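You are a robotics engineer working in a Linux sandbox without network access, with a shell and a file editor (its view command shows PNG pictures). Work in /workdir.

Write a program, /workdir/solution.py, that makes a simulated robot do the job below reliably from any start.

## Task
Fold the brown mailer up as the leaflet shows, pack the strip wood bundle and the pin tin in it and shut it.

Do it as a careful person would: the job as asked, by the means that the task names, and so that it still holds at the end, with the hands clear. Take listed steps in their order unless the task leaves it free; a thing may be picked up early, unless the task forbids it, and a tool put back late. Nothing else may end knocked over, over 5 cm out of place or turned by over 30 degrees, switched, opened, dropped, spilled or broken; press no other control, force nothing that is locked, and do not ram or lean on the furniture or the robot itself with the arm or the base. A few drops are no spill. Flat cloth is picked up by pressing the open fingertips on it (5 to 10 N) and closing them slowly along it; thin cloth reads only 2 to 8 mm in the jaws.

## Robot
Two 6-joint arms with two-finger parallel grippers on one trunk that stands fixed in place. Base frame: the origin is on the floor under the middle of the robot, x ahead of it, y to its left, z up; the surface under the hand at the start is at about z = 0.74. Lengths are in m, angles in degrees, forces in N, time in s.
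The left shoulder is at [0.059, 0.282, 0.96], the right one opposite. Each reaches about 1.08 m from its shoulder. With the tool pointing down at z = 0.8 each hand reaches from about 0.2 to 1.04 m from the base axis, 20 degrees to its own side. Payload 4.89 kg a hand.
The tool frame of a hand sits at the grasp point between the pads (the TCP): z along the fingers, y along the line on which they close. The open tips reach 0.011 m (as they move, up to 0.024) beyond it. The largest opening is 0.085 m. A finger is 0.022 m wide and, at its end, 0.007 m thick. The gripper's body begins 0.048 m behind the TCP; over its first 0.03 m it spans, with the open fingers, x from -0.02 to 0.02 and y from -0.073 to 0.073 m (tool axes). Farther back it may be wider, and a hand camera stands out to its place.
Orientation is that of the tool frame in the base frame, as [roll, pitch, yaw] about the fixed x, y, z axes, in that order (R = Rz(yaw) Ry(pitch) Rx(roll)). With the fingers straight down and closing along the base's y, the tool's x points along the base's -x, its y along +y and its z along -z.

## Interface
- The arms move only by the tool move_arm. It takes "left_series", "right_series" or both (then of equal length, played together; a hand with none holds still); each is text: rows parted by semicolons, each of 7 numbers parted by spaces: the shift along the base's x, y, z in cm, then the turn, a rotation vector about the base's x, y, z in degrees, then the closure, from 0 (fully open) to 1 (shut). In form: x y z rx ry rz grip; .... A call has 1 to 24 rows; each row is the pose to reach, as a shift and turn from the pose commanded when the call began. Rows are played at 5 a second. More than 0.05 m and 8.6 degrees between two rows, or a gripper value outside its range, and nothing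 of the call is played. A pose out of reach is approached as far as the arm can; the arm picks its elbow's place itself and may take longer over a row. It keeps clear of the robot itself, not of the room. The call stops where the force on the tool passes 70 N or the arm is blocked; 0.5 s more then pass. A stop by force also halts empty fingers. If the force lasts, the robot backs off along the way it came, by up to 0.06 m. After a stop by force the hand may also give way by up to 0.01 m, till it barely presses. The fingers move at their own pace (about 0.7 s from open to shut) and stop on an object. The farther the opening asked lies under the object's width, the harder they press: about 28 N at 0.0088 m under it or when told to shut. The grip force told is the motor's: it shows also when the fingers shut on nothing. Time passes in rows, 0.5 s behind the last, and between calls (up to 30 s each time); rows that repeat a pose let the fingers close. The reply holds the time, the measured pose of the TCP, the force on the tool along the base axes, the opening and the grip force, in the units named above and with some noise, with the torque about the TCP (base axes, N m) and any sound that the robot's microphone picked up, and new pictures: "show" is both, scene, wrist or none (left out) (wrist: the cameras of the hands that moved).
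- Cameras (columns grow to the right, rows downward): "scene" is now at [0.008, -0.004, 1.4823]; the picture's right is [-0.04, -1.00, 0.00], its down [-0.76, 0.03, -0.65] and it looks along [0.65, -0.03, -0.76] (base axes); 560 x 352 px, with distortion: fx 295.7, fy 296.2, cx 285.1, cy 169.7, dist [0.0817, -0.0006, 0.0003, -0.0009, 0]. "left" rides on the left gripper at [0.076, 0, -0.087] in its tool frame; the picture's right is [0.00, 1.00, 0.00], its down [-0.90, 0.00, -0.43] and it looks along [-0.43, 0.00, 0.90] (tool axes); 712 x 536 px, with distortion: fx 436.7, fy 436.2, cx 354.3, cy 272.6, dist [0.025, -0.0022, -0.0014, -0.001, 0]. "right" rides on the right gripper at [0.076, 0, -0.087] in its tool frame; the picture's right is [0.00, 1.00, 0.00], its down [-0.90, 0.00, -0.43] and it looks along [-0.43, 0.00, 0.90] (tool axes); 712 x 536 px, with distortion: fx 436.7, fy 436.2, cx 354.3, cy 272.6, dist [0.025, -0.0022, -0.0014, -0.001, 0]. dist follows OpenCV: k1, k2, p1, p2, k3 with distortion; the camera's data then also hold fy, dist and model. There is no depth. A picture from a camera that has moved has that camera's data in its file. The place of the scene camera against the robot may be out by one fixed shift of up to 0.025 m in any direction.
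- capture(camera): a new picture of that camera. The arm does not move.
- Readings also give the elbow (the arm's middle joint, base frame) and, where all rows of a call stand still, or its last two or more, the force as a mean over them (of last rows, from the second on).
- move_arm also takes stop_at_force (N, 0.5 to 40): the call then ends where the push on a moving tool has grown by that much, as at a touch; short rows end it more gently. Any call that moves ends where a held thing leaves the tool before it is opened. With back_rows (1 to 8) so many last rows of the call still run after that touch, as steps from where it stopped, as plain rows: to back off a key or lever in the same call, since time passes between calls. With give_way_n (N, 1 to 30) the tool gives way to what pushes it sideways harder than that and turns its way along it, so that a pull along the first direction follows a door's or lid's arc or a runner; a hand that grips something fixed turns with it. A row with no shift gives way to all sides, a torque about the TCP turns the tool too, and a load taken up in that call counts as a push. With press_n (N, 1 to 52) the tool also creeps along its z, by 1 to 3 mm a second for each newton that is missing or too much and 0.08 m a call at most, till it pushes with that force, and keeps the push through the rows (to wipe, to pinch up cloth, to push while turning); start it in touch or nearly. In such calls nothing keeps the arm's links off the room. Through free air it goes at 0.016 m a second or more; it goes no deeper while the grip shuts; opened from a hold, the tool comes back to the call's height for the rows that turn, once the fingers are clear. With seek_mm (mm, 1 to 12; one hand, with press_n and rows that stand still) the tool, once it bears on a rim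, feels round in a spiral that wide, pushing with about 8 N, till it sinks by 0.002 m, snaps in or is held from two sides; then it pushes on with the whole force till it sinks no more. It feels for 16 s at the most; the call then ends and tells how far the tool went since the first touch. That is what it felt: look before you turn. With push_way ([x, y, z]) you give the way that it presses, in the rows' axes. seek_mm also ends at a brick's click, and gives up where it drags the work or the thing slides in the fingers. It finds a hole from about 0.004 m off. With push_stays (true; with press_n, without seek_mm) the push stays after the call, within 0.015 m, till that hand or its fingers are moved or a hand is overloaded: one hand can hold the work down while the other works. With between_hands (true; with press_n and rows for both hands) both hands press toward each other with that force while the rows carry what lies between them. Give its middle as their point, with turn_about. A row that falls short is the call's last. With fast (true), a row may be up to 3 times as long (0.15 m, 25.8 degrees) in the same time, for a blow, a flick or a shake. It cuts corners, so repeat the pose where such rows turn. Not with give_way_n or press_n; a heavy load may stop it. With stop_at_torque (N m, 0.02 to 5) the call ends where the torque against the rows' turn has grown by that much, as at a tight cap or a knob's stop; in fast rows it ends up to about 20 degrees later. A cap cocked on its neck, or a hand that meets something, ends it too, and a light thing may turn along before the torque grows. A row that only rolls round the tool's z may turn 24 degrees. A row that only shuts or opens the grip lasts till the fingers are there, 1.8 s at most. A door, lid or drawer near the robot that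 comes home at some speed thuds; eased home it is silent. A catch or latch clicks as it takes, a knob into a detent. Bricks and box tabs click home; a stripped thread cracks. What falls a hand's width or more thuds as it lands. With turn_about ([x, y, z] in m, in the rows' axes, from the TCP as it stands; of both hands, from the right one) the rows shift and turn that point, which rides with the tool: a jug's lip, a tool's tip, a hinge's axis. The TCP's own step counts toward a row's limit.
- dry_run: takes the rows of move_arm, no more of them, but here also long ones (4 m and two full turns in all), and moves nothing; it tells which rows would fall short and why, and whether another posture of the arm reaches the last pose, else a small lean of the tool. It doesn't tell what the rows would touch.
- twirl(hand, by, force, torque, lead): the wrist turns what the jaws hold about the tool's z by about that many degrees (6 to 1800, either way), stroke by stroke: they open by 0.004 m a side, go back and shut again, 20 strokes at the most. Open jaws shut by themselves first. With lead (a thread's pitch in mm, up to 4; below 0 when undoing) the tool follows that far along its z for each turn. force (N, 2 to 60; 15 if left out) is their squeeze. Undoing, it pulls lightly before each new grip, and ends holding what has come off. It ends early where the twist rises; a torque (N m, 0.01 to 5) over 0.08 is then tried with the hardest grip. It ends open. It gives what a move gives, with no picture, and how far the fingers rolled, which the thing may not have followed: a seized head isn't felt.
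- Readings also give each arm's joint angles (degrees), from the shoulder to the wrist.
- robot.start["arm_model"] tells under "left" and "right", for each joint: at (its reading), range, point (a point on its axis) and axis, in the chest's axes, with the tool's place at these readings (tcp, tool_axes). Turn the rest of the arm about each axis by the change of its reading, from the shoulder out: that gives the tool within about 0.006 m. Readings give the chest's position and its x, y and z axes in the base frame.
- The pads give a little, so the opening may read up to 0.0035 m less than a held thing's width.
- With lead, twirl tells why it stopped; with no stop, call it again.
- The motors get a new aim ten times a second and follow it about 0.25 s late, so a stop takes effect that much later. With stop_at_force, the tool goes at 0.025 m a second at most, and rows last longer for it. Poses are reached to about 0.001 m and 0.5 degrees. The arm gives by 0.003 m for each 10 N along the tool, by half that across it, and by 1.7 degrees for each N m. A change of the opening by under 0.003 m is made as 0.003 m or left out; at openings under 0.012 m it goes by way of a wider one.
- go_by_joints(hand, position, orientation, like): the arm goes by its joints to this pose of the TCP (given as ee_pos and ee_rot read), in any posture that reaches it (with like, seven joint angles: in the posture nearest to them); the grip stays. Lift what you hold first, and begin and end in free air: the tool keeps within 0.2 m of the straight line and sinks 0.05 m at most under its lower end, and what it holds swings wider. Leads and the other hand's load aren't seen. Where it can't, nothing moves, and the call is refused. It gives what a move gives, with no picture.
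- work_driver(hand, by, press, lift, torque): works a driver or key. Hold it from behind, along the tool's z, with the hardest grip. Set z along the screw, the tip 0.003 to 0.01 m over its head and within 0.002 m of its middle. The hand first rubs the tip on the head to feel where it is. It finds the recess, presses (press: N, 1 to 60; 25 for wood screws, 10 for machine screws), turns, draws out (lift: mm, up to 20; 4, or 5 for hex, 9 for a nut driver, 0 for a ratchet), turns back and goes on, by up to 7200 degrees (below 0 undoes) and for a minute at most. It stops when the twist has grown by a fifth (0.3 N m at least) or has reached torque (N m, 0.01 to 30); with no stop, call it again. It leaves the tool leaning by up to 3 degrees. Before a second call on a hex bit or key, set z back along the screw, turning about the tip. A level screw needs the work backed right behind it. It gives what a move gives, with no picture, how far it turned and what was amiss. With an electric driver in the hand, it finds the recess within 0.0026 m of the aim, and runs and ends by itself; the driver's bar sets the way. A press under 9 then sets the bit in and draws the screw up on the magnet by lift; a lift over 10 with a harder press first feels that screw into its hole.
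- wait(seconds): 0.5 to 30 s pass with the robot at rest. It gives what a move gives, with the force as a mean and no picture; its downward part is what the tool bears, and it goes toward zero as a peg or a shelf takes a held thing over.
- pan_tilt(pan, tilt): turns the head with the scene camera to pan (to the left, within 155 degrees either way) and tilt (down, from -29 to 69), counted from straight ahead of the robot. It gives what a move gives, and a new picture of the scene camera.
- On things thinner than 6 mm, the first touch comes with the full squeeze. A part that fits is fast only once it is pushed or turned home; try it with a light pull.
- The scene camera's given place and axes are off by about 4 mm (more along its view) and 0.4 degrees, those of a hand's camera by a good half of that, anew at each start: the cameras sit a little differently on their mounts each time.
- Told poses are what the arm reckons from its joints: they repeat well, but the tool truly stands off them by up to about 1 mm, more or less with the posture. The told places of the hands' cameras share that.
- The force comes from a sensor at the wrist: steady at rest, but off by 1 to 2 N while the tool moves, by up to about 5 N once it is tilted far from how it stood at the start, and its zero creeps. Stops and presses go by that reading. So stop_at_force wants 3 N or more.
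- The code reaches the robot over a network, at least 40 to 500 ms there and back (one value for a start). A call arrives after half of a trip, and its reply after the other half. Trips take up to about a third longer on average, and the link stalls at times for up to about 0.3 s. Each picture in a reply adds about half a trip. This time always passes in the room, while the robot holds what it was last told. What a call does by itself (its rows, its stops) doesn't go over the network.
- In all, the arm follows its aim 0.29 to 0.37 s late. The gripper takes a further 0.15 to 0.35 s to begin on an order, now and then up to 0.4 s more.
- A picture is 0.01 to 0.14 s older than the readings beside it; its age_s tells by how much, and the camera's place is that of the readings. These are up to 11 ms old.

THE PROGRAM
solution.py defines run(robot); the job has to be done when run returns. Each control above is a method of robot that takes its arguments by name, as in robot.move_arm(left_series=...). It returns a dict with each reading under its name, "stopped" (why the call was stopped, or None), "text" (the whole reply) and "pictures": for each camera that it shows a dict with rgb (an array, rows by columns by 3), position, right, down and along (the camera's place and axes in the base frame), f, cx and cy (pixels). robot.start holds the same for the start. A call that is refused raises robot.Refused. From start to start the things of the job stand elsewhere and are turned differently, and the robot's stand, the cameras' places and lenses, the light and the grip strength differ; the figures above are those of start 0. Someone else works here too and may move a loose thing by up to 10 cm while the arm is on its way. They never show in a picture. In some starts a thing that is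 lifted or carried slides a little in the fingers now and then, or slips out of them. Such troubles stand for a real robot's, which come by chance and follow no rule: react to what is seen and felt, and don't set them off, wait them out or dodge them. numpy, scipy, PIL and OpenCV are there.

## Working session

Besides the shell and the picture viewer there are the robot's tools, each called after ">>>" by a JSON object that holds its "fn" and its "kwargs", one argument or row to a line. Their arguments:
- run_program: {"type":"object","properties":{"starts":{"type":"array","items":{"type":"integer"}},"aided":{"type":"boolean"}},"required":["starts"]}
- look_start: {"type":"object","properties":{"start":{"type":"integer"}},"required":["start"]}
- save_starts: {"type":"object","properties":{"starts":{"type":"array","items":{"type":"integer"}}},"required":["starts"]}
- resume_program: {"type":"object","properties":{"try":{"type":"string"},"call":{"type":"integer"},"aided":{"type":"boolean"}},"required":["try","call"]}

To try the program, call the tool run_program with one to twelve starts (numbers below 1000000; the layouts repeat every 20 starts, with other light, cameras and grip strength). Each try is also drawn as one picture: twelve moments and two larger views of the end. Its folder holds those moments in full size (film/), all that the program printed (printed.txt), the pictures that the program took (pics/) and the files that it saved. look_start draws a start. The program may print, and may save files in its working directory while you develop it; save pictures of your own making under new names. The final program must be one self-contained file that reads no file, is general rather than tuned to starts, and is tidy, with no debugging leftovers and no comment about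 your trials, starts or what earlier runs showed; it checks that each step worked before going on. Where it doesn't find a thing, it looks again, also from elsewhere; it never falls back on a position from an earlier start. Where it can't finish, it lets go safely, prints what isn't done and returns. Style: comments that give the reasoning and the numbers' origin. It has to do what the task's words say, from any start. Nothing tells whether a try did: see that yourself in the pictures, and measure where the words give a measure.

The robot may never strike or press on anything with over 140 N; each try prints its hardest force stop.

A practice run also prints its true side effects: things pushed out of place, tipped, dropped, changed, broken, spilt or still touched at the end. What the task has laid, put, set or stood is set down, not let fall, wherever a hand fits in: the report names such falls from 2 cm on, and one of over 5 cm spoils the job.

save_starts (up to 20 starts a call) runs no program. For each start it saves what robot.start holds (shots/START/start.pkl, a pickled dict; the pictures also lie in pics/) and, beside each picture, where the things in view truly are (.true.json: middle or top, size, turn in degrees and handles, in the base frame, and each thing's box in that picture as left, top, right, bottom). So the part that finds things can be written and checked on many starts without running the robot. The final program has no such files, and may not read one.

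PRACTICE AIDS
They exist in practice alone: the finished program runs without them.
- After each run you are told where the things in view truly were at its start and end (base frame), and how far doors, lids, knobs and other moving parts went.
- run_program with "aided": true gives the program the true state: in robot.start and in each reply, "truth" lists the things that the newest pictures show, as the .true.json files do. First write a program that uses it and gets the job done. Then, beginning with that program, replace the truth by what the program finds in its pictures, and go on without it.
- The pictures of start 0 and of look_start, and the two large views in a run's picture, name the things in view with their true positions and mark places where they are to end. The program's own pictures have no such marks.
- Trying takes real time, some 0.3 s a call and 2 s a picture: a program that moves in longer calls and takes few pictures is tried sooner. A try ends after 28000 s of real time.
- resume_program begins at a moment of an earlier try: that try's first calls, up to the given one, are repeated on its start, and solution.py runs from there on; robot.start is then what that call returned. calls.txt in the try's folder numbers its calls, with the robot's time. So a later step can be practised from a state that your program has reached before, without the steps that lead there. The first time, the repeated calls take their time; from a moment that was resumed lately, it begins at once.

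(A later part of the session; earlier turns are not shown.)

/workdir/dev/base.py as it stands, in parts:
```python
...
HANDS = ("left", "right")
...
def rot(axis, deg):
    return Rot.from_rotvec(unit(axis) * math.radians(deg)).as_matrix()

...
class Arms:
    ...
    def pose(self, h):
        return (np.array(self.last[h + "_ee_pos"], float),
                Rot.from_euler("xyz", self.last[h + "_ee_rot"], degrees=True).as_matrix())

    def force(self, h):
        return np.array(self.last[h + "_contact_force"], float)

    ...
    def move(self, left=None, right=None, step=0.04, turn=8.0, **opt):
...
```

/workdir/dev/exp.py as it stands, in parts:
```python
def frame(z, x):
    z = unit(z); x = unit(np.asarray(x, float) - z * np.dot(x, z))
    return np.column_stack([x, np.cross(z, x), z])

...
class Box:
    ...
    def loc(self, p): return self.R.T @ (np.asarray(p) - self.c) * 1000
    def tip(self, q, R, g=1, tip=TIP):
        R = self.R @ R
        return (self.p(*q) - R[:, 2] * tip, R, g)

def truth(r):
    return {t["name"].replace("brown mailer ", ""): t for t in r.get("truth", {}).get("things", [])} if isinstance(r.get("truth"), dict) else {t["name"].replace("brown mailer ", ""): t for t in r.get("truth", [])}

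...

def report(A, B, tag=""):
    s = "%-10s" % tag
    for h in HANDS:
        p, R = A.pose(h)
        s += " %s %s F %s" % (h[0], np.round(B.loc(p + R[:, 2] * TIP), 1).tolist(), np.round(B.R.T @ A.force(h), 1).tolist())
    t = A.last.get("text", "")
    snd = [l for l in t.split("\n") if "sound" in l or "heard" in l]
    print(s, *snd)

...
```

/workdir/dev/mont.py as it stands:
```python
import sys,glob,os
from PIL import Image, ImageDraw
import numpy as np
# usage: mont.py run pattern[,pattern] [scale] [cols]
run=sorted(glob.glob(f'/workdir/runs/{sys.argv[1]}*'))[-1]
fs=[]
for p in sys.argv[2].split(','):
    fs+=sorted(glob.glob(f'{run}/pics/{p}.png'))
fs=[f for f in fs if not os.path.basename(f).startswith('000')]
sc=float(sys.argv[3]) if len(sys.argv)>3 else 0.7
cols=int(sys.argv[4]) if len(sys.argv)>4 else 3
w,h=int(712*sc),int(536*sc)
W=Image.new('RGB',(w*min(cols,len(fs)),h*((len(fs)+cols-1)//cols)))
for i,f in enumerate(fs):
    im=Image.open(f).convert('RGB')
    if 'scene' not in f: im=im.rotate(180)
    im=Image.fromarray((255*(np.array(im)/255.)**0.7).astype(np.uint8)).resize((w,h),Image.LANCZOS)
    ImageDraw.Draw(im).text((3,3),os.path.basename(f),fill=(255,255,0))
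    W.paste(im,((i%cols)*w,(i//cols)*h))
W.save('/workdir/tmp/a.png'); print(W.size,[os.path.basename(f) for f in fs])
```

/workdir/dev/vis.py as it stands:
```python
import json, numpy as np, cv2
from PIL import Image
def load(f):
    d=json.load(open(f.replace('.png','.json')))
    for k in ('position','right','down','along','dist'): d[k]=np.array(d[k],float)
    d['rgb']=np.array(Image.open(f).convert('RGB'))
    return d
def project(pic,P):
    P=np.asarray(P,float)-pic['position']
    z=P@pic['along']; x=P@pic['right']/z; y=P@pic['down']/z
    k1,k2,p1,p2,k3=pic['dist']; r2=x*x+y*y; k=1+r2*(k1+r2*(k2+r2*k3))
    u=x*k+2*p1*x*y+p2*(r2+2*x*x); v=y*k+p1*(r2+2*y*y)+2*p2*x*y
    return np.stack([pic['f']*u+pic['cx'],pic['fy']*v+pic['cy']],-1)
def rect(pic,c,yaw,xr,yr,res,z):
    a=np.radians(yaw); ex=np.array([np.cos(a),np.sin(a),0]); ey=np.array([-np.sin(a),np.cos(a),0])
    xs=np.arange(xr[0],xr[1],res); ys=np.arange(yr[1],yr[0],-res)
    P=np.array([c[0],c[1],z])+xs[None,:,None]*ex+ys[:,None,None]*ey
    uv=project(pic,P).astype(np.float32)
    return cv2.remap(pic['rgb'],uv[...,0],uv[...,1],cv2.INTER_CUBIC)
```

>>> {"fn": "run_program", "kwargs": {
  "starts": [7],
  "aided": true
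}}

```text
start 7: the program ran to its end; ended at 60 s after 40 calls; force stops 0; side effects: mailer is still touched; mailer front is still touched; picture: runs/007_start7/film.png
truly, at the start (base frame, m): brown mailer middle [0.534, -0.075, 0.741], turned -94.0 degrees; strip wood bundle middle [0.604, 0.282, 0.749], turned -147.0 degrees; brown mailer inside top [0.538, -0.075, 0.743], turned -94.0 degrees; pin tin middle [0.572, -0.339, 0.749], turned -70.0 degrees; brown mailer left inner wall middle [0.547, 0.118, 0.741], turned to -0.0 degrees (shut 90.0, open 0.0); brown mailer left lid wing middle [0.703, 0.021, 0.741], turned to 0.0 degrees (shut 90.0, open 0.0); brown mailer left back ear middle [0.622, 0.035, 0.741], turned to 0.0 degrees (shut 90.0, open 0.0); brown mailer left wall top middle [0.544, 0.085, 0.741], turned to -0.0 degrees (shut 90.0, open 0.0); brown mailer left outer wall middle [0.542, 0.052, 0.741], turned to -0.0 degrees (shut 90.0, open 0.0); brown mailer right lid wing middle [0.688, -0.192, 0.741], turned to 0.0 degrees (shut 90.0, open 0.0); brown mailer right inner wall middle [0.521, -0.267, 0.741], turned to -0.0 degrees (shut 90.0, open 0.0); brown mailer right back ear middle [0.606, -0.195, 0.741], turned to 0.0 degrees (shut 90.0, open 0.0); leaflet middle [0.935, -0.037, 0.873], turned -94.0 degrees; brown mailer right wall top middle [0.523, -0.235, 0.741], turned to -0.0 degrees (shut 90.0, open 0.0); brown mailer left front ear middle [0.461, 0.046, 0.741], turned to -0.0 degrees (shut 90.0, open 0.0); brown mailer lid middle [0.696, -0.085, 0.741], turned to -0.0 degrees (shut 90.0, open 0.0)
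truly, at the end (base frame, m): brown mailer middle [0.537, -0.075, 0.741], turned -94.0 degrees; strip wood bundle middle [0.604, 0.282, 0.749], turned -147.0 degrees; brown mailer inside top [0.541, -0.075, 0.743], turned -94.0 degrees; pin tin middle [0.572, -0.339, 0.749], turned -70.0 degrees; brown mailer front wall middle [0.455, -0.07, 0.741], turned to -0.0 degrees (shut 90.0, open 0.0); brown mailer back wall middle [0.619, -0.08, 0.742], turned to 0.0 degrees (shut 90.0, open 0.0); brown mailer right front ear middle [0.449, -0.185, 0.742], turned to 0.0 degrees (shut 90.0, open 0.0); brown mailer left back ear middle [0.624, 0.035, 0.742], turned to 0.1 degrees (shut 90.0, open 0.0); brown mailer lid middle [0.699, -0.085, 0.742], turned to -0.0 degrees (shut 90.0, open 0.0); brown mailer right outer wall middle [0.529, -0.201, 0.742], turned to 0.0 degrees (shut 90.0, open 0.0); brown mailer left outer wall middle [0.544, 0.051, 0.742], turned to 0.0 degrees (shut 90.0, open 0.0); brown mailer left front ear middle [0.463, 0.045, 0.742], turned to 0.0 degrees (shut 90.0, open 0.0); brown mailer left wall top middle [0.546, 0.085, 0.742], turned to -0.0 degrees (shut 90.0, open 0.0); brown mailer left lid wing middle [0.705, 0.021, 0.742], turned to 0.0 degrees (shut 90.0, open 0.0); brown mailer right inner wall middle [0.525, -0.268, 0.742], turned to -0.0 degrees (shut 90.0, open 0.0); brown mailer left inner wall middle [0.549, 0.118, 0.742], turned to -0.0 degrees (shut 90.0, open 0.0)
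truly, parts that move: brown mailer left inner wall turns from 90 (shut) to 0 (open) degrees: -0 at the start, -0 to -0 on the way, -0 at the end; brown mailer left lid wing turns from 90 (shut) to 0 (open) degrees: 0 at the start, 0 to 0 on the way, 0 at the end; brown mailer left back ear turns from 90 (shut) to 0 (open) degrees: 0 at the start, 0 to 0.1 on the way, 0.1 at the end; brown mailer left wall top turns from 90 (shut) to 0 (open) degrees: -0 at the start, -0 to -0 on the way, -0 at the end; brown mailer left outer wall turns from 90 (shut) to 0 (open) degrees: -0 at the start, -0 to -0 on the way, 0 at the end; brown mailer right lid wing turns from 90 (shut) to 0 (open) degrees: 0 at the start, 0 to 0 on the way, 0 at the end; brown mailer right inner wall turns from 90 (shut) to 0 (open) degrees: -0 at the start, -0 to -0 on the way, -0 at the end; brown mailer right back ear turns from 90 (shut) to 0 (open) degrees: 0 at the start, 0 to 0 on the way, 0 at the end
STOP in row 7 (left hand): the force on the tool changed by as much as w
xface
STOP in row 8 (right hand): the force on the tool changed by as much as 
edge       l [10.1, 36.1, 7.2] F [-4.2, -7.9, 34.4] r [29.8, -123.6, 0.3] F [1.4, -7.9, 0.7]
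edge       l [9.8, 37.1, 7.2] F [-4.3, -5.6, 33.5] r [30.0, -122.2, 0.2] F [1.1, -9.4, 0.8]
z 1        l [9.9, 37.2, 7.2] F [-4.4, -5.3, 33.7] r [30.0, -122.2, 0.5] F [1.7, -9.4, -0.3]
z 2        l [9.9, 37.3, 7.2] F [-3.8, -5.4, 33.4] r [30.2, -122.3, 0.9] F [1.5, -9.5, -0.4]
z 4        l [9.9, 37.3, 7.2] F [-4.1, -5.3, 33.6] r [30.3, -122.0, 3.4] F [1.3, -9.1, -1.1]
z 6        l [9.9, 37.4, 7.2] F [-3.9, -4.8, 33.8] r [30.3, -121.9, 5.5] F [0.9, -8.7, -1.2]
z 10       l [9.9, 37.5, 7.2] F [-3.8, -4.9, 33.4] r [30.2, -121.4, 9.3] F [1.2, -8.4, -1.6]
FW 8.3
xtilt
STOP in row 8 (right hand): the force on the tool changed by as much as 
edge       l [10.0, 37.6, 7.2] F [-3.6, -5.4, 35.8] r [30.1, -111.5, 2.6] F [0.9, -2.4, 2.6]
edge       l [10.0, 37.6, 7.2] F [-3.1, -4.8, 35.4] r [29.7, -109.7, 3.0] F [0.7, -1.0, 2.4]
z 1        l [10.0, 37.6, 7.2] F [-3.7, -5.7, 36.0] r [29.3, -109.0, 3.1] F [0.1, -0.6, 0.0]
FW -0.0
yback
STOP in row 3 (right hand): the force on the tool changed by as much as 
edge       l [10.0, 37.5, 7.0] F [-3.5, -5.0, 35.6] r [29.6, -116.7, 0.0] F [1.3, -4.2, 3.5]
edge       l [10.0, 37.5, 7.0] F [-3.4, -4.6, 35.9] r [29.6, -116.3, 0.0] F [-1.2, -7.1, 3.8]
z 1        l [10.0, 37.6, 7.0] F [-3.4, -4.9, 35.4] r [29.6, -116.0, 0.0] F [1.6, -6.5, 1.4]
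z 2        l [10.0, 37.6, 7.0] F [-3.4, -4.7, 35.6] r [29.6, -115.9, 0.4] F [1.7, -6.5, -0.2]
z 4        l [10.0, 37.7, 7.0] F [-3.1, -4.5, 35.4] r [29.6, -116.0, 1.8] F [1.6, -6.6, -0.5]
z 6        l [10.0, 37.7, 7.0] F [-3.6, -4.2, 35.7] r [29.4, -115.7, 3.8] F [1.4, -6.4, -1.2]
z 10       l [10.0, 37.9, 7.0] F [-3.5, -3.8, 35.4] r [29.5, -115.3, 7.8] F [1.3, -6.0, -2.0]
FW 7.6
ytilt
STOP in row 3 (right hand): the force on the tool changed by as much as 
edge       l [10.1, 37.9, 7.0] F [-2.7, -3.9, 35.5] r [29.8, -115.3, 1.0] F [0.4, -2.3, 3.0]
edge       l [10.1, 37.9, 7.0] F [-3.2, -3.8, 35.7] r [29.6, -114.4, 1.6] F [0.7, -3.1, 4.5]
z 1        l [10.1, 37.9, 7.0] F [-2.9, -3.6, 35.5] r [29.4, -113.5, 1.9] F [0.4, -2.6, 3.7]
z 2        l [10.1, 37.9, 7.0] F [-3.0, -4.1, 35.7] r [29.3, -113.0, 2.3] F [0.7, -0.4, 0.4]
FW -0.0
```

```bash
cd /workdir; cat > dev/t3.py <<'EOF'

def run(robot):
    A = Arms(robot)
    m = truth(robot.start)["brown mailer"]
    B = Box(m["centre"], m["yaw"])
    RL = frame([math.sin(math.radians(25)), 0, -math.cos(math.radians(25))], [-1, 0, 0])
    RR = frame([0, 0, -1], [0, -1, 0])
    A.move(left=[B.tip((-20, 35, 100), RL), B.tip((-20, 35, 12), RL)], right=[B.tip((40, -130, 100), RR), B.tip((40, -130, 8), RR)])
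    A.move(left=[B.tip((-20, 35, -5), RL)], step=0.001, stop_at_force=4)
    A.move(left=[(None, None, 1)] * 4, press_n=40, push_stays=True, push_way=[0, 0, -1])
    way = list(B.R @ Y)
    R = RR; U = 30
    A.move(right=[B.tip((U, -128, 0), R)], step=0.002)
    A.move(right=[B.tip((U, -119, 0), R)], step=0.001, stop_at_force=4)
    A.move(right=[(None, None, 1)] * 4, press_n=8, push_way=way)
    v0 = B.loc(A.pose("right")[0])[1] + 1.2
    def arc(th, drop=0):
        a = math.radians(th)
        return B.tip((U, v0 + 61 * (1 - math.cos(a)) - 1.4 * math.sin(a), 61 * math.sin(a) - drop), R)
    last = 0
    for th in (10, 20, 30, 40, 50):
        A.move(right=[arc(t) for t in np.linspace(last, th, 5)] + [arc(th)] * 2); last = th
        report(A, B, "th %d" % th)
    def fw():
        r = robot.capture(camera="right"); print("   FW", truth(r).get("front wall", {}).get("now"))
    fw()
    def at(th):
        a = math.radians(th)
        if th <= 90: return B.tip((U, v0 - 1.2 + 61 * (1 - math.cos(a)) - 1.4 * math.sin(a), 45), R)
        return B.tip((U, v0 - 1.2 + 61 - 45 * math.cos(a) - 1.4 * math.sin(a), 1.4 + 45 * math.sin(a) - 1.4 * math.cos(a)), R)
    last = 50
    for top in (90, 120, 150, 175):
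        for th in list(range(last + 15, top, 15)) + [top]:
            A.move(right=[at(t) for t in np.linspace(last, th, 4)] + [at(th)] * 2); last = th
            report(A, B, "th %d" % th)
        fw()
        for th in (top - 10, top - 20, top - 35):
            A.move(right=[at(t) for t in np.linspace(last, th, 4)] + [at(th)] * 2); last = th
            report(A, B, "back %d" % th)
        A.move(right=[at(t) for t in np.linspace(last, 30, 12)]); last = 50
        fw(); robot.wait(seconds=15); fw()
        A.move(right=[at(50)], step=0.01)
EOF
cat dev/base.py dev/exp.py dev/t3.py > solution.py
python3 - <<'EOF'
import re
s=open('/workdir/dev/exp.py').read()
s=s.replace('''    for h in HANDS:
        p, R = A.pose(h)''','''    for h in hands:
        p, R = A.pose(h)''').replace('def report(A, B, tag=""):','def report(A, B, tag="", hands=("right",)):')
open('/workdir/dev/exp.py','w').write(s)
EOF
cat dev/base.py dev/exp.py dev/t3.py > solution.py
```

```text
(no output)
```

>>> {"fn": "run_program", "kwargs": {
  "starts": [7],
  "aided": true
}}

```text
start 7: the program ran to its end; ended at 175 s after 72 calls; force stops 0; side effects: mailer is still touched; picture: runs/008_start7/film.png
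truly, at the start (base frame, m): brown mailer middle [0.534, -0.075, 0.741], turned -94.0 degrees; strip wood bundle middle [0.604, 0.282, 0.749], turned -147.0 degrees; brown mailer inside top [0.538, -0.075, 0.743], turned -94.0 degrees; pin tin middle [0.572, -0.339, 0.749], turned -70.0 degrees; brown mailer left inner wall middle [0.547, 0.118, 0.741], turned to -0.0 degrees (shut 90.0, open 0.0); brown mailer left lid wing middle [0.703, 0.021, 0.741], turned to 0.0 degrees (shut 90.0, open 0.0); brown mailer left back ear middle [0.622, 0.035, 0.741], turned to 0.0 degrees (shut 90.0, open 0.0); brown mailer left wall top middle [0.544, 0.085, 0.741], turned to -0.0 degrees (shut 90.0, open 0.0); brown mailer left outer wall middle [0.542, 0.052, 0.741], turned to -0.0 degrees (shut 90.0, open 0.0); brown mailer right lid wing middle [0.688, -0.192, 0.741], turned to 0.0 degrees (shut 90.0, open 0.0); brown mailer right inner wall middle [0.521, -0.267, 0.741], turned to -0.0 degrees (shut 90.0, open 0.0); brown mailer right back ear middle [0.606, -0.195, 0.741], turned to 0.0 degrees (shut 90.0, open 0.0); leaflet middle [0.935, -0.037, 0.873], turned -94.0 degrees; brown mailer right wall top middle [0.523, -0.235, 0.741], turned to -0.0 degrees (shut 90.0, open 0.0); brown mailer left front ear middle [0.461, 0.046, 0.741], turned to -0.0 degrees (shut 90.0, open 0.0); brown mailer lid middle [0.696, -0.085, 0.741], turned to -0.0 degrees (shut 90.0, open 0.0)
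truly, at the end (base frame, m): brown mailer middle [0.537, -0.076, 0.741], turned -94.0 degrees; strip wood bundle middle [0.604, 0.282, 0.749], turned -147.0 degrees; brown mailer back wall middle [0.619, -0.081, 0.741], turned to 0.0 degrees (shut 90.0, open 0.0); brown mailer front wall middle [0.455, -0.07, 0.742], turned to 0.0 degrees (shut 90.0, open 0.0); brown mailer left back ear middle [0.624, 0.034, 0.742], turned to 0.0 degrees (shut 90.0, open 0.0); brown mailer left outer wall middle [0.545, 0.051, 0.742], turned to 0.0 degrees (shut 90.0, open 0.0); brown mailer right front ear middle [0.449, -0.185, 0.742], turned to 0.0 degrees (shut 90.0, open 0.0); brown mailer lid middle [0.699, -0.086, 0.742], turned to -0.0 degrees (shut 90.0, open 0.0); brown mailer left wall top middle [0.547, 0.085, 0.742], turned to -0.0 degrees (shut 90.0, open 0.0); brown mailer left front ear middle [0.464, 0.044, 0.742], turned to -0.0 degrees (shut 90.0, open 0.0); brown mailer left lid wing middle [0.706, 0.021, 0.741], turned to 0.0 degrees (shut 90.0, open 0.0); brown mailer right outer wall middle [0.529, -0.202, 0.742], turned to 0.0 degrees (shut 90.0, open 0.0); brown mailer left inner wall middle [0.549, 0.117, 0.742], turned to -0.0 degrees (shut 90.0, open 0.0); brown mailer right wall top middle [0.526, -0.236, 0.742], turned to -0.0 degrees (shut 90.0, open 0.0); brown mailer right inner wall middle [0.524, -0.268, 0.742], turned to -0.0 degrees (shut 90.0, open 0.0); brown mailer tuck flap middle [0.775, -0.091, 0.742], turned to 0.0 degrees (shut 90.0, open 0.0)
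truly, parts that move: brown mailer left inner wall turns from 90 (shut) to 0 (open) degrees: -0 at the start, -0 to -0 on the way, -0 at the end; brown mailer left lid wing turns from 90 (shut) to 0 (open) degrees: 0 at the start, 0 to 0 on the way, 0 at the end; brown mailer left back ear turns from 90 (shut) to 0 (open) degrees: 0 at the start, 0 to 0 on the way, 0 at the end; brown mailer left wall top turns from 90 (shut) to 0 (open) degrees: -0 at the start, -0 to -0 on the way, -0 at the end; brown mailer left outer wall turns from 90 (shut) to 0 (open) degrees: -0 at the start, -0 to -0 on the way, 0 at the end; brown mailer right lid wing turns from 90 (shut) to 0 (open) degrees: 0 at the start, 0 to 0 on the way, 0 at the end; brown mailer right inner wall turns from 90 (shut) to 0 (open) degrees: -0 at the start, -0 to -0 on the way, -0 at the end; brown mailer right back ear turns from 90 (shut) to 0 (open) degrees: 0 at the start, 0 to 0 on the way, 0 at the end
STOP in row 8 (left hand): the force on the tool changed by as much as w
STOP in row 8 (right hand): the force on the tool changed by as much as 
th 10      r [30.4, -122.1, 9.7] F [1.3, -7.0, -1.5]
th 20      r [29.9, -116.9, 21.0] F [0.0, -0.1, -0.2]
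th 30      r [29.8, -112.6, 30.3] F [-0.1, -0.1, -0.4]
th 40      r [30.1, -106.7, 39.1] F [-0.2, -0.1, -0.1]
th 50      r [29.6, -99.2, 46.8] F [-0.5, -0.2, -0.2]
   FW 0.0
th 65      r [30.0, -86.9, 44.9] F [-0.2, -0.5, 0.1]
th 80      r [30.2, -72.2, 44.7] F [-0.3, -0.5, -0.1]
th 90      r [30.2, -61.7, 44.8] F [0.1, -0.5, 0.0]
   FW 0.0
back 80    r [30.3, -72.0, 45.0] F [0.1, 0.2, -0.3]
back 70    r [29.8, -82.7, 44.8] F [-0.2, 0.2, -0.4]
back 55    r [29.7, -96.1, 44.8] F [-0.6, 0.5, 0.0]
   FW 0.0
   FW 0.0
th 65      r [29.8, -87.4, 45.1] F [-0.3, -0.4, -0.1]
th 80      r [29.9, -72.9, 45.0] F [-0.4, -0.1, 0.4]
th 95      r [30.1, -58.0, 46.4] F [0.0, 0.0, -0.1]
th 110     r [30.0, -46.9, 44.2] F [-0.2, -0.3, 0.0]
th 120     r [29.7, -39.3, 41.0] F [-0.3, -0.4, 0.3]
   FW 0.0
back 110   r [30.1, -45.9, 44.4] F [-0.3, 0.2, 0.0]
back 100   r [30.2, -53.8, 46.1] F [-0.4, 0.4, -0.1]
back 85    r [29.9, -66.8, 45.1] F [-0.2, 0.2, -0.1]
   FW 0.0
   FW 0.0
th 65      r [29.8, -87.3, 45.4] F [-0.1, -0.5, -0.1]
th 80      r [30.1, -72.0, 44.8] F [-0.2, -0.3, 0.0]
th 95      r [30.0, -57.8, 46.5] F [-0.2, -0.3, -0.4]
th 110     r [29.8, -46.2, 44.0] F [-0.1, -0.5, -0.2]
th 125     r [29.9, -35.7, 39.1] F [-0.4, -0.3, 0.2]
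th 140     r [30.0, -26.3, 31.3] F [0.0, -0.2, 0.2]
th 150     r [29.9, -21.9, 25.2] F [-0.1, -0.0, 0.1]
   FW 0.0
back 140   r [30.1, -26.4, 31.3] F [-0.2, 0.1, 0.0]
back 130   r [29.9, -32.8, 36.6] F [0.1, 0.3, -0.2]
back 115   r [30.2, -42.3, 42.8] F [0.1, 0.1, -0.1]
   FW 0.0
   FW 0.0
th 65      r [29.7, -87.2, 45.2] F [-0.1, -0.3, 0.2]
th 80      r [29.9, -72.4, 44.6] F [-0.3, -0.2, -0.1]
th 95      r [29.6, -58.3, 46.5] F [-0.1, -0.3, -0.2]
th 110     r [29.4, -46.2, 43.9] F [0.2, -0.3, 0.1]
th 125     r [29.8, -35.9, 39.1] F [-0.1, -0.6, 0.0]
th 140     r [30.1, -27.0, 31.3] F [-0.2, -0.3, 0.4]
th 155     r [30.1, -20.2, 21.7] F [-0.3, -0.4, 0.4]
th 170     r [30.0, -16.5, 10.4] F [-0.1, -0.2, 0.2]
th 175     r [29.7, -15.5, 7.2] F [0.0, 0.0, 0.2]
   FW 0.0
back 165   r [29.7, -17.2, 14.5] F [0.1, -0.2, -0.2]
back 155   r [29.9, -20.1, 21.5] F [-0.3, 0.1, -0.2]
back 140   r [29.5, -27.0, 31.2] F [-0.3, -0.0, -0.4]
   FW 0.0
   FW 0.0
```

```bash
cd /workdir; cat >> dev/exp.py <<'EOF'

def place(B, pt, q, R, g=None):
    """tool point pt (mm, tool axes) at q (mm, box axes)"""
    Rw = B.R @ R
    return (B.p(*q) - Rw @ (np.array(pt, float) / 1000), Rw, g)

def where(A, B, h, pt):
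    p, R = A.pose(h)
    return B.loc(p + R @ (np.array(pt, float) / 1000))

def tiplen(op):
    return 23.8 - 57 * (0.9943 - math.sqrt(1 - (-0.106 + op / 114) ** 2))
EOF
cat > dev/t3.py <<'EOF'

def run(robot):
    A = Arms(robot)
    m = truth(robot.start)["brown mailer"]
    B = Box(m["centre"], m["yaw"])
    RL = frame([math.sin(math.radians(25)), 0, -math.cos(math.radians(25))], [-1, 0, 0])
    R0 = frame([0, 0, -1], [0, -1, 0])
    op = 30; g = 1 - op / 85; T = tiplen(op)
    pa, pb = (-11, op / 2 + 3.5, T), (-11, -op / 2 - 3.5, T)     # A at -u, B at +u
    U = 22
    Ra = rot(Z, -4) @ R0
    A.move(left=[B.tip((-20, 35, 100), RL), B.tip((-20, 35, 12), RL)], right=[place(B, pa, (U, -118, 100), Ra, g), place(B, pa, (U, -118, 6), Ra, g)])
    A.move(left=[B.tip((-20, 35, -5), RL)], step=0.001, stop_at_force=4)
    A.move(left=[(None, None, 1)] * 4, press_n=40, push_stays=True, push_way=[0, 0, -1])
    way = list(B.R @ Y)
    A.move(right=[place(B, pa, (U, -118, -3), Ra)], step=0.001, stop_at_force=3)
    z0 = where(A, B, "right", pa)[2]; print("z0", z0)
    A.move(right=[place(B, pa, (U, -108, z0 + 0.2), Ra)], step=0.001, stop_at_force=4)
    A.move(right=[(None, None)] * 4, press_n=8, push_way=way)
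    v0 = where(A, B, "right", pa)[1] + 1.2; print("v0", v0)
    def rep(tag):
        print("%-8s" % tag, where(A, B, "right", pa).round(1), where(A, B, "right", pb).round(1), (B.R.T @ A.force("right")).round(1))
    def fw():
        r = robot.capture(camera="right"); print("   FW", truth(r).get("front wall", {}).get("now"))
    def edge(z):
        a = math.asin(z / 61); return v0 + 61 * (1 - math.cos(a)) - 1.4 * math.sin(a)
    H = 9
    def Rr(z, yaw): return rot(Z, yaw) @ rot(Y, math.degrees(math.asin((z * 0.9) / 37))) @ R0
    path = [place(B, pa, (U, edge(z), z0 + z), Rr(z, -4)) for z in np.linspace(0, H, 5)]
    A.move(right=path + path[-1:] * 2); rep("lift")
    path = [place(B, pa, (U, edge(H), z0 + H), Rr(H, y)) for y in (-2, 0)]
    qb = B.loc(path[-1][0] + path[-1][1] @ (np.array(pb) / 1000))
    path += [place(B, pb, qb, Rr(H, y)) for y in (2, 4)]
    A.move(right=path + path[-1:] * 2); rep("swap")
    path = [place(B, pb, qb + [0, 0, 1], Rr(z, 4)) for z in (6, 3, 0)] + [place(B, pb, qb + [0, 0, 1], Rr(0, y)) for y in (2, 0)]
    A.move(right=path + path[-1:] * 2); rep("level"); fw()
    R = R0; U = qb[0]
    def arc(th):
        a = math.radians(th)
        return place(B, pb, (U, edge(61 * math.sin(a)), 61 * math.sin(a) - 7), R)
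    last = 9
    for th in (15, 20, 30, 40, 50):
        A.move(right=[arc(t) for t in np.linspace(last, th, 4)] + [arc(th)] * 2); last = th
        rep("th %d" % th)
    fw()
    if abs(A.force("right")).max() < 0.8: return
    def at(th):
        a = math.radians(th)
        if th <= 90: return place(B, pb, (U, v0 - 1.2 + 61 * (1 - math.cos(a)) - 1.4 * math.sin(a), min(45, max(1, 61 * math.sin(a) - 7))), R)
        return place(B, pb, (U, v0 - 1.2 + 61 - 45 * math.cos(a) - 1.4 * math.sin(a), 1.4 + 45 * math.sin(a) - 1.4 * math.cos(a)), R)
    last = 50
    for top in (90, 120, 150, 175):
        for th in (top - 25, top - 10, top):
            A.move(right=[at(t) for t in np.linspace(last, th, 8)] + [at(th)] * 2); last = th
            print("th", th, (B.R.T @ A.force("right")).round(1))
        fw()
        for th in (top - 10, top - 20):
            A.move(right=[at(t) for t in np.linspace(last, th, 4)] + [at(th)] * 2); last = th
            print("back", th, (B.R.T @ A.force("right")).round(1))
        A.move(right=[at(t) for t in np.linspace(last, 12, 16)]); last = 12
        fw(); robot.wait(seconds=15); fw()
EOF
cat dev/base.py dev/exp.py dev/t3.py > solution.py
```

```text
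(no output)
```

>>> {"fn": "run_program", "kwargs": {
  "starts": [7],
  "aided": true
}}

```text
start 7: the program ran to its end; ended at 158 s after 56 calls; force stops 0; side effects: mailer is still touched; picture: runs/009_start7/film.png
truly, at the start (base frame, m): brown mailer middle [0.534, -0.075, 0.741], turned -94.0 degrees; strip wood bundle middle [0.604, 0.282, 0.749], turned -147.0 degrees; brown mailer inside top [0.538, -0.075, 0.743], turned -94.0 degrees; pin tin middle [0.572, -0.339, 0.749], turned -70.0 degrees; brown mailer left inner wall middle [0.547, 0.118, 0.741], turned to -0.0 degrees (shut 90.0, open 0.0); brown mailer left lid wing middle [0.703, 0.021, 0.741], turned to 0.0 degrees (shut 90.0, open 0.0); brown mailer left back ear middle [0.622, 0.035, 0.741], turned to 0.0 degrees (shut 90.0, open 0.0); brown mailer left wall top middle [0.544, 0.085, 0.741], turned to -0.0 degrees (shut 90.0, open 0.0); brown mailer left outer wall middle [0.542, 0.052, 0.741], turned to -0.0 degrees (shut 90.0, open 0.0); brown mailer right lid wing middle [0.688, -0.192, 0.741], turned to 0.0 degrees (shut 90.0, open 0.0); brown mailer right inner wall middle [0.521, -0.267, 0.741], turned to -0.0 degrees (shut 90.0, open 0.0); brown mailer right back ear middle [0.606, -0.195, 0.741], turned to 0.0 degrees (shut 90.0, open 0.0); leaflet middle [0.935, -0.037, 0.873], turned -94.0 degrees; brown mailer right wall top middle [0.523, -0.235, 0.741], turned to -0.0 degrees (shut 90.0, open 0.0); brown mailer left front ear middle [0.461, 0.046, 0.741], turned to -0.0 degrees (shut 90.0, open 0.0); brown mailer lid middle [0.696, -0.085, 0.741], turned to -0.0 degrees (shut 90.0, open 0.0)
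truly, at the end (base frame, m): brown mailer middle [0.537, -0.076, 0.741], turned -93.0 degrees; strip wood bundle middle [0.604, 0.282, 0.749], turned -147.0 degrees; brown mailer inside top [0.541, -0.076, 0.743], turned -93.0 degrees; brown mailer back wall middle [0.619, -0.08, 0.741], turned to 0.0 degrees (shut 90.0, open 0.0); brown mailer front wall middle [0.488, -0.073, 0.772], turned to 94.9 degrees (shut 90.0, open 0.0); brown mailer left back ear middle [0.624, 0.035, 0.742], turned to 0.1 degrees (shut 90.0, open 0.0); brown mailer left outer wall middle [0.544, 0.051, 0.742], turned to 0.0 degrees (shut 90.0, open 0.0); brown mailer left front ear middle [0.479, 0.037, 0.772], turned to -42.1 degrees (shut 90.0, open 0.0); brown mailer lid middle [0.699, -0.085, 0.742], turned to -0.0 degrees (shut 90.0, open 0.0); brown mailer left wall top middle [0.546, 0.084, 0.742], turned to -0.0 degrees (shut 90.0, open 0.0); brown mailer left lid wing middle [0.705, 0.022, 0.741], turned to 0.0 degrees (shut 90.0, open 0.0); brown mailer left inner wall middle [0.548, 0.117, 0.742], turned to -0.0 degrees (shut 90.0, open 0.0); brown mailer right inner wall middle [0.527, -0.269, 0.742], turned to -0.0 degrees (shut 90.0, open 0.0); brown mailer tuck flap middle [0.776, -0.089, 0.742], turned to 0.0 degrees (shut 90.0, open 0.0); leaflet middle [0.935, -0.037, 0.873], turned -94.0 degrees
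truly, parts that move: brown mailer left inner wall turns from 90 (shut) to 0 (open) degrees: -0 at the start, -0 to -0 on the way, -0 at the end; brown mailer left lid wing turns from 90 (shut) to 0 (open) degrees: 0 at the start, 0 to 0 on the way, 0 at the end; brown mailer left back ear turns from 90 (shut) to 0 (open) degrees: 0 at the start, 0 to 0.1 on the way, 0.1 at the end; brown mailer left wall top turns from 90 (shut) to 0 (open) degrees: -0 at the start, -0 to -0 on the way, -0 at the end; brown mailer left outer wall turns from 90 (shut) to 0 (open) degrees: -0 at the start, -0 to -0 on the way, 0 at the end; brown mailer right lid wing turns from 90 (shut) to 0 (open) degrees: 0 at the start, 0 to 0 on the way, 0 at the end; brown mailer right inner wall turns from 90 (shut) to 0 (open) degrees: -0 at the start, -0 to -0 on the way, -0 at the end; brown mailer right back ear turns from 90 (shut) to 0 (open) degrees: 0 at the start, 0 to 0 on the way, 0 at the end
STOP in row 8 (left hand): the force on the tool changed by as much as w
STOP in row 9 (right hand): the force on the tool changed by as much as 
z0 0.06424818202155345
STOP in row 3 (right hand): the force on the tool changed by as much as 
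v0 -112.32109622706918
lift     [  22.3 -111.3    8. ] [  58.4 -113.8   -0. ] [ 0.9 -5.6 -0.7]
swap     [  22.3 -113.5    8.3] [  58.3 -111.3    0.3] [ 0.7 -4.5  0.9]
level    [  21.3 -111.2    0.7] [  58.3 -111.2    0.7] [ 1.2 -4.1 -1.5]
   FW 6.3
th 15    [  21.3 -110.5    6.9] [  58.3 -110.5    6.9] [ 0.2 -4.4 -2.8]
th 20    [  21.4 -109.2   11.5] [  58.4 -109.2   11.5] [ 0.8 -5.9 -3.2]
th 30    [  21.2 -105.3   21.7] [  58.2 -105.3   21.7] [ 0.9 -7.3 -1.7]
th 40    [ 21.7 -99.7  31.4] [ 58.7 -99.6  31.3] [ 1.3 -8.   0.6]
th 50    [ 21.4 -92.3  39.5] [ 58.4 -92.3  39.4] [ 1.6 -8.2  2.5]
   FW 47.0
th 65 [ 0.2 -6.3  4.3]
th 80 [ 0.1 -4.1  2.2]
th 90 [-1.5 -2.8 -0.5]
   FW 88.4
back 80 [ 0.5 -1.4 -1. ]
back 70 [ 0.9 -1.8  0.9]
   FW 46.2
   FW 46.2
th 95 [-1.6 -3.8  0.1]
th 110 [-1.8 -4.   0. ]
th 120 [ 0.  -3.3  1.2]
   FW 119.2
back 110 [-0.9 -2.   0.6]
back 100 [-0.7 -2.   0.1]
   FW 65.3
   FW 65.3
th 125 [-1.3 -3.4  0.3]
th 140 [ 1.2 -5.3  5. ]
th 150 [-0.8 -7.6  9.4]
   FW 145.3
back 140 [-0.1 -1.7  2.2]
back 130 [-0.8 -1.9  0.3]
   FW 82.7
   FW 82.7
th 150 [-0.4 -8.7  8.9]
th 165 [ 0.1 -8.5 11.2]
th 175 [  1.1 -15.1  25.2]
   FW 161.7
back 165 [-0.7 -6.5  9.7]
back 155 [-2.2 -2.4  2.8]
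   FW 94.9
   FW 94.9
```

```bash
cd /workdir
cat > dev/core.py <<'EOF'
import math

import cv2
import numpy as np
from scipy.spatial.transform import Rotation as Rot

HANDS = ("left", "right")
X, Y, Z = np.eye(3)


def sin(deg): return math.sin(math.radians(deg))
def cos(deg): return math.cos(math.radians(deg))
def vec(*v): return np.array(v, float)
def unit(v): return np.asarray(v, float) / np.linalg.norm(v)
def rot(axis, deg): return Rot.from_rotvec(unit(axis) * math.radians(deg)).as_matrix()
def other(hand): return HANDS[hand == "left"]
def side_of(hand): return -1 if hand == "left" else 1


def tool(camera, lean=None, deg=0.0):
    """Tool axes: fingers down with the camera toward `camera`, then the wrist leant toward `lean`."""
    x = unit(camera)
    R = np.column_stack([x, np.cross(-Z, x), -Z])
    return R if lean is None else rot(np.cross(Z, lean), deg) @ R


def reach(opening):
    return 23.8 - 57 * (0.9943 - math.sqrt(1 - (opening / 114 - 0.106) ** 2))


class Frame:
    """A frame on the bench, lengths in mm."""
    def __init__(self, origin, yaw):
        self.o, self.yaw, self.R = np.array(origin, float), yaw, rot(Z, yaw)
    def out(self, q): return self.o + np.asarray(q, float) @ self.R.T
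    def into(self, p): return (np.asarray(p, float) - self.o) @ self.R
    def pose(self, q, R, opening=0.0, at=None):
        """Waypoint that has the tool's point `at` (default: between the finger ends) at q."""
        at = vec(0, 0, reach(opening)) if at is None else np.asarray(at, float)
        return self.out(q) - self.R @ R @ at, self.R @ R, opening


class Arms:
    def __init__(self, robot):
        self.robot = robot
        self.last = robot.start
        self.aim = {h: self.pose(h) for h in HANDS}
        self.opening = {h: min(85.0, self.gap(h)) for h in HANDS}
        self.heard = ""

    def pose(self, h):
        return 1000 * vec(*self.last[h + "_ee_pos"]), Rot.from_euler("xyz", self.last[h + "_ee_rot"], degrees=True).as_matrix()

    def point(self, h, at=None):
        p, R = self.pose(h)
        return p + R @ (vec(0, 0, reach(self.opening[h])) if at is None else np.asarray(at, float))

    def force(self, h): return vec(*self.last[h + "_contact_force"])
    def gap(self, h): return 1000 * self.last[h + "_opening"]
    def here(self, h, opening=None): return (*self.aim[h], self.opening[h] if opening is None else opening)
    def shifted(self, h, by): return (self.aim[h][0] + by, self.aim[h][1], self.opening[h])

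    def rows(self, h, path, step, turn):
        p, R = self.aim[h]
        rows = []
        for q, S, opening in path:
            rv = Rot.from_matrix(S @ R.T).as_rotvec()
            n = max(1, math.ceil(np.linalg.norm(q - p) / step - 1e-6), math.ceil(math.degrees(np.linalg.norm(rv)) / turn - 1e-6))
            rows += [(p + (q - p) * i / n, Rot.from_rotvec(rv * i / n).as_matrix() @ R, opening) for i in range(1, n + 1)]
            p, R = q, S
        return rows

    def move(self, paths, step=35.0, turn=7.0, free=False, **options):
        plans = {h: self.rows(h, path, step, turn) for h, path in paths.items()}
        n = max(len(r) for r in plans.values())
        for r in plans.values():
            r += [r[-1]] * (n - len(r))
        for k in range(0, n, 24):
            series = {}
            for h, r in plans.items():
                p0, R0 = self.aim[h]
                series[h + "_series"] = ";".join(
                    " ".join("%.4f" % v for v in (*(p - p0) / 10, *Rot.from_matrix(R @ R0.T).as_rotvec(degrees=True), 1 - o / 85))
                    for p, R, o in r[k:k + 24])
            self.last = self.robot.move_arm(**series, **options)
            stopped = self.last["stopped"]
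            DEBUG_call(self, stopped, options)
            for h, r in plans.items():
                start = self.aim[h][0]
                p, R, self.opening[h] = r[k:k + 24][-1]
                self.aim[h] = p, R
                now, turned = self.pose(h)
                if stopped and "row's line" in stopped and np.linalg.norm(p - start) > 0:
                    way = unit(p - start)
                    self.aim[h] = start + way * np.dot(now - start, way), R
                elif stopped:
                    self.aim[h] = now, turned
                elif "press_n" in options:
                    way = vec(*options["push_way"])
                    give = 0.15 + 0.15 * np.dot(way, R[:, 2]) ** 2
                    self.aim[h] = p + way * (np.dot(now - p, way) - give * np.dot(self.force(h), way)), R
                elif free and k + 24 >= n:
                    half = Rot.from_matrix(turned @ R.T).as_rotvec() / 2
                    self.aim[h] = (p + now) / 2, Rot.from_rotvec(half).as_matrix() @ R
            if stopped:
                return stopped
        return None

    def go(self, h, path, **options):
        return self.move({h: path}, **options)

    def touch(self, h, way, most, force=3.0):
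        stopped = self.go(h, [self.shifted(h, unit(way) * most)], step=1.5, stop_at_force=force)
        return stopped is not None

    def press(self, h, way, force, rows=4, **options):
        return self.go(h, [self.here(h)] * rows, press_n=force, push_way=[float(v) for v in unit(way)], **options)
EOF
cat > dev/dbg.py <<'EOF'

import json, pickle
def DEBUG_call(A, stopped, options):
    if stopped and "stop_at_force" not in options: print("STOP", stopped[:110])
    for l in A.last["text"].split("\n"):
        k = l.split(":")[0]
        if not (k.startswith(("left", "right", "time_s", "chest", "head", "stopped", "pictures", "truth"))) and l.strip(): print("  TXT", l[:140])
        elif "fell short" in l or "short" in l: print("  TXT", l[:200])

def truth(r):
    t = r.get("truth", [])
    t = t.get("things", []) if isinstance(t, dict) else t
    return {x["name"].replace("brown mailer ", ""): x for x in t}

def short(n): return "".join(w[0] for w in n.split()).upper() if n != "lid" else "LID"
KNOWN = {}
def snap(A, cam, tag="", quiet=False):
    r = A.robot.capture(camera=cam)
    T = truth(r); KNOWN.update(T)
    s = " ".join("%s=%.0f" % (short(n), t["now"]) for n, t in sorted(T.items()) if "now" in t and abs(t["now"]) > 0.6)
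    if "brown mailer" in T: s += " | %s %s t%s" % (T["brown mailer"]["centre"], T["brown mailer"]["yaw"], T["brown mailer"]["tilt"])
    if not quiet: print("  SNAP", tag, cam, s)
    return r

def true_frame():
    m = KNOWN["brown mailer"]
    return Frame([1000 * m["centre"][0], 1000 * m["centre"][1], 740], m["yaw"])

def rep(A, B, h, tag="", at=None):
    print("%-9s" % tag, h[0], B.into(A.point(h, at)).round(1).tolist(), "F", (A.force(h) @ B.R).round(1).tolist())
EOF
cat > dev/s1.py <<'EOF'


def hold(A, B, h, q, R, opening, force):
    A.go(h, [B.pose(vec(q[0], q[1], 90), R, opening), B.pose(vec(q[0], q[1], 12), R, opening)], free=True)
    A.touch(h, -Z, 15, 4)
    A.press(h, -Z, force, push_stays=True)
    rep(A, B, h, "hold")


def let_go(A, h, up=100):
    A.go(h, [A.shifted(h, 8 * Z)], step=3)
    A.go(h, [A.shifted(h, up * Z)], free=True)


def pry(A, B, h, hinge, out, length, camera, gap, rise, push, first):
    """hinge: point on the hinge line in line with the middle between the fingers."""
    along = np.cross(Z, out) * first
    R0 = tool(camera)
    half = gap / 2 + 3.5
    tip = vec(0, 0, reach(gap))
    pa = tip + R0.T @ (-11 * out + half * along)
    pb = tip + R0.T @ (-11 * out - half * along)
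    def turned(z, yaw):
        return rot(Z, yaw * first) @ rot(np.cross(along, Z), math.degrees(math.asin(0.85 * z / (2 * half)))) @ R0
    lead = math.degrees(2.6 / (2 * half))
    foot = hinge + half * along
    A.go(h, [B.pose(foot + (length + 7) * out + z * Z, turned(0, lead), gap, pa) for z in (80, 6)], free=True)
    A.touch(h, -Z, 10)
    floor = B.into(A.point(h, pa))[2]
    A.go(h, [B.pose(foot + (length + 7) * out + (floor + 0.3) * Z, turned(0, lead), gap, pa)])
    A.touch(h, -B.R @ out, 14, 3)
    A.press(h, -B.R @ out, push)
    r0 = np.dot(B.into(A.aim[h][0] + A.aim[h][1] @ pa) - hinge, out)
    print("floor %.1f r0 %.1f" % (floor, r0)); rep(A, B, h, "edge", pa)
    def radial(z): return r0 - length + math.sqrt(length ** 2 - z ** 2) + 1.4 * z / length
    path = [B.pose(foot + radial(z) * out + (floor + 0.3 + z) * Z, turned(z, lead), gap, pa) for z in np.linspace(0, rise, 7)]
    A.go(h, path + path[-1:] * 2); rep(A, B, h, "lift", pa)
    qa = foot + radial(rise) * out + (floor + 0.3 + rise) * Z
    path = [B.pose(qa, turned(rise, y), gap, pa) for y in (lead / 2, 0)]
    qb = B.into(path[-1][0] + path[-1][1] @ pb)
    path += [B.pose(qb, turned(rise, y), gap, pb) for y in (-lead / 2, -lead)]
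    path += [B.pose(qb, turned(z, -lead), gap, pb) for z in np.linspace(rise, 0, 5)]
    path += [B.pose(qb, turned(0, y), gap, pb) for y in (-lead / 2, 0)]
    A.go(h, path + path[-1:] * 2); rep(A, B, h, "level", pb)
    return R0, tip + R0.T @ (-11 * out), r0, rise - qb[2]


def run(robot):
    A = Arms(robot)
    KNOWN.update(truth(robot.start))
    B = true_frame()
    RL = tool(-Y)
    # square up
    A.move({"left": [B.pose(vec(0, 0, 100), RL, 75)], "right": [(vec(550, -420, 950), tool(-X), 0)]}, free=True)
    A.go("left", [B.pose(vec(0, 0, 10), RL, 75)], free=True)
    A.touch("left", -Z, 15, 4)
    A.press("left", -Z, 8)
    rep(A, B, "left", "drag")
    G = Frame([B.o[0] - 10, -30, 740], -90)
    z = B.into(A.aim["left"][0])[2] + reach(75)
    A.go("left", [G.pose(vec(0, 0, z), RL, 75)], step=6, turn=3, press_n=8, push_way=[0, 0, -1])
    rep(A, G, "left", "dragged")
    let_go(A, "left", 250)
    snap(A, "left", "after drag %s" % G.o)
    B = true_frame()
    hold(A, B, "left", (-48, -10), RL, 70, 30)
    h = "right"
    hinge, out = vec(55, -51.5, 0), -Y
    R, pt, r0, drop = pry(A, B, h, hinge, out, 61, -Y, 30, 10, 8, -1)
    for ths in ((10, 15, 20, 25, 30), (35, 40, 45, 50, 55), (60, 65, 70, 75, 80)):
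        path = [B.pose(hinge + (r0 - 61 + 61 * cos(t) + 1.4 * sin(t) + min(1, t / 40)) * out + (61 * sin(t) - drop - max(0, t - 50) / 5) * Z, R, 30, pt) for t in ths]
        A.go(h, path + path[-1:] * 2, step=3); rep(A, B, h, "front %d" % ths[-1], pt)
    A.go(h, [B.pose(hinge + 65 * out + 30 * Z, R, 30, pt)], step=8)
    A.go(h, [B.pose(vec(130, -110, 150), R, 30), B.pose(vec(130, 200, 150), R, 40)], free=True)
    hinge, out = vec(25, 51.5, 0), Y
    R, pt, r0, drop = pry(A, B, h, hinge, out, 215, -Y, 44, 18, 4, 1)
    for ths in ((5, 6, 8, 10), (12, 14, 16, 18, 20), (22, 24, 26, 28, 30), (32, 34, 36, 38, 40), (45, 50, 55, 60), (65, 70, 75, 80, 85, 90)):
        path = [B.pose(hinge + (r0 - 215 + (215 - 2 * min(1, t / 28) ** 2) * cos(t) + 1.4 * sin(t)) * out + (215 * sin(t) - drop) * Z, R, 44, pt) for t in ths]
        A.go(h, path + path[-1:] * 2, step=5); rep(A, B, h, "back %d" % ths[-1], pt)
        if ths[-1] in (20, 40, 90): snap(A, h)
    A.go(h, [B.pose(hinge + 222 * cos(t) * out + (222 * sin(t) - drop) * Z, R, 44, pt) for t in (80, 70, 60, 50, 40)], step=10)
    A.go(h, [A.shifted(h, 120 * Z)], free=True)
    snap(A, h)
EOF
cat dev/core.py dev/dbg.py dev/s1.py > solution.py
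```

```text
(no output)
```

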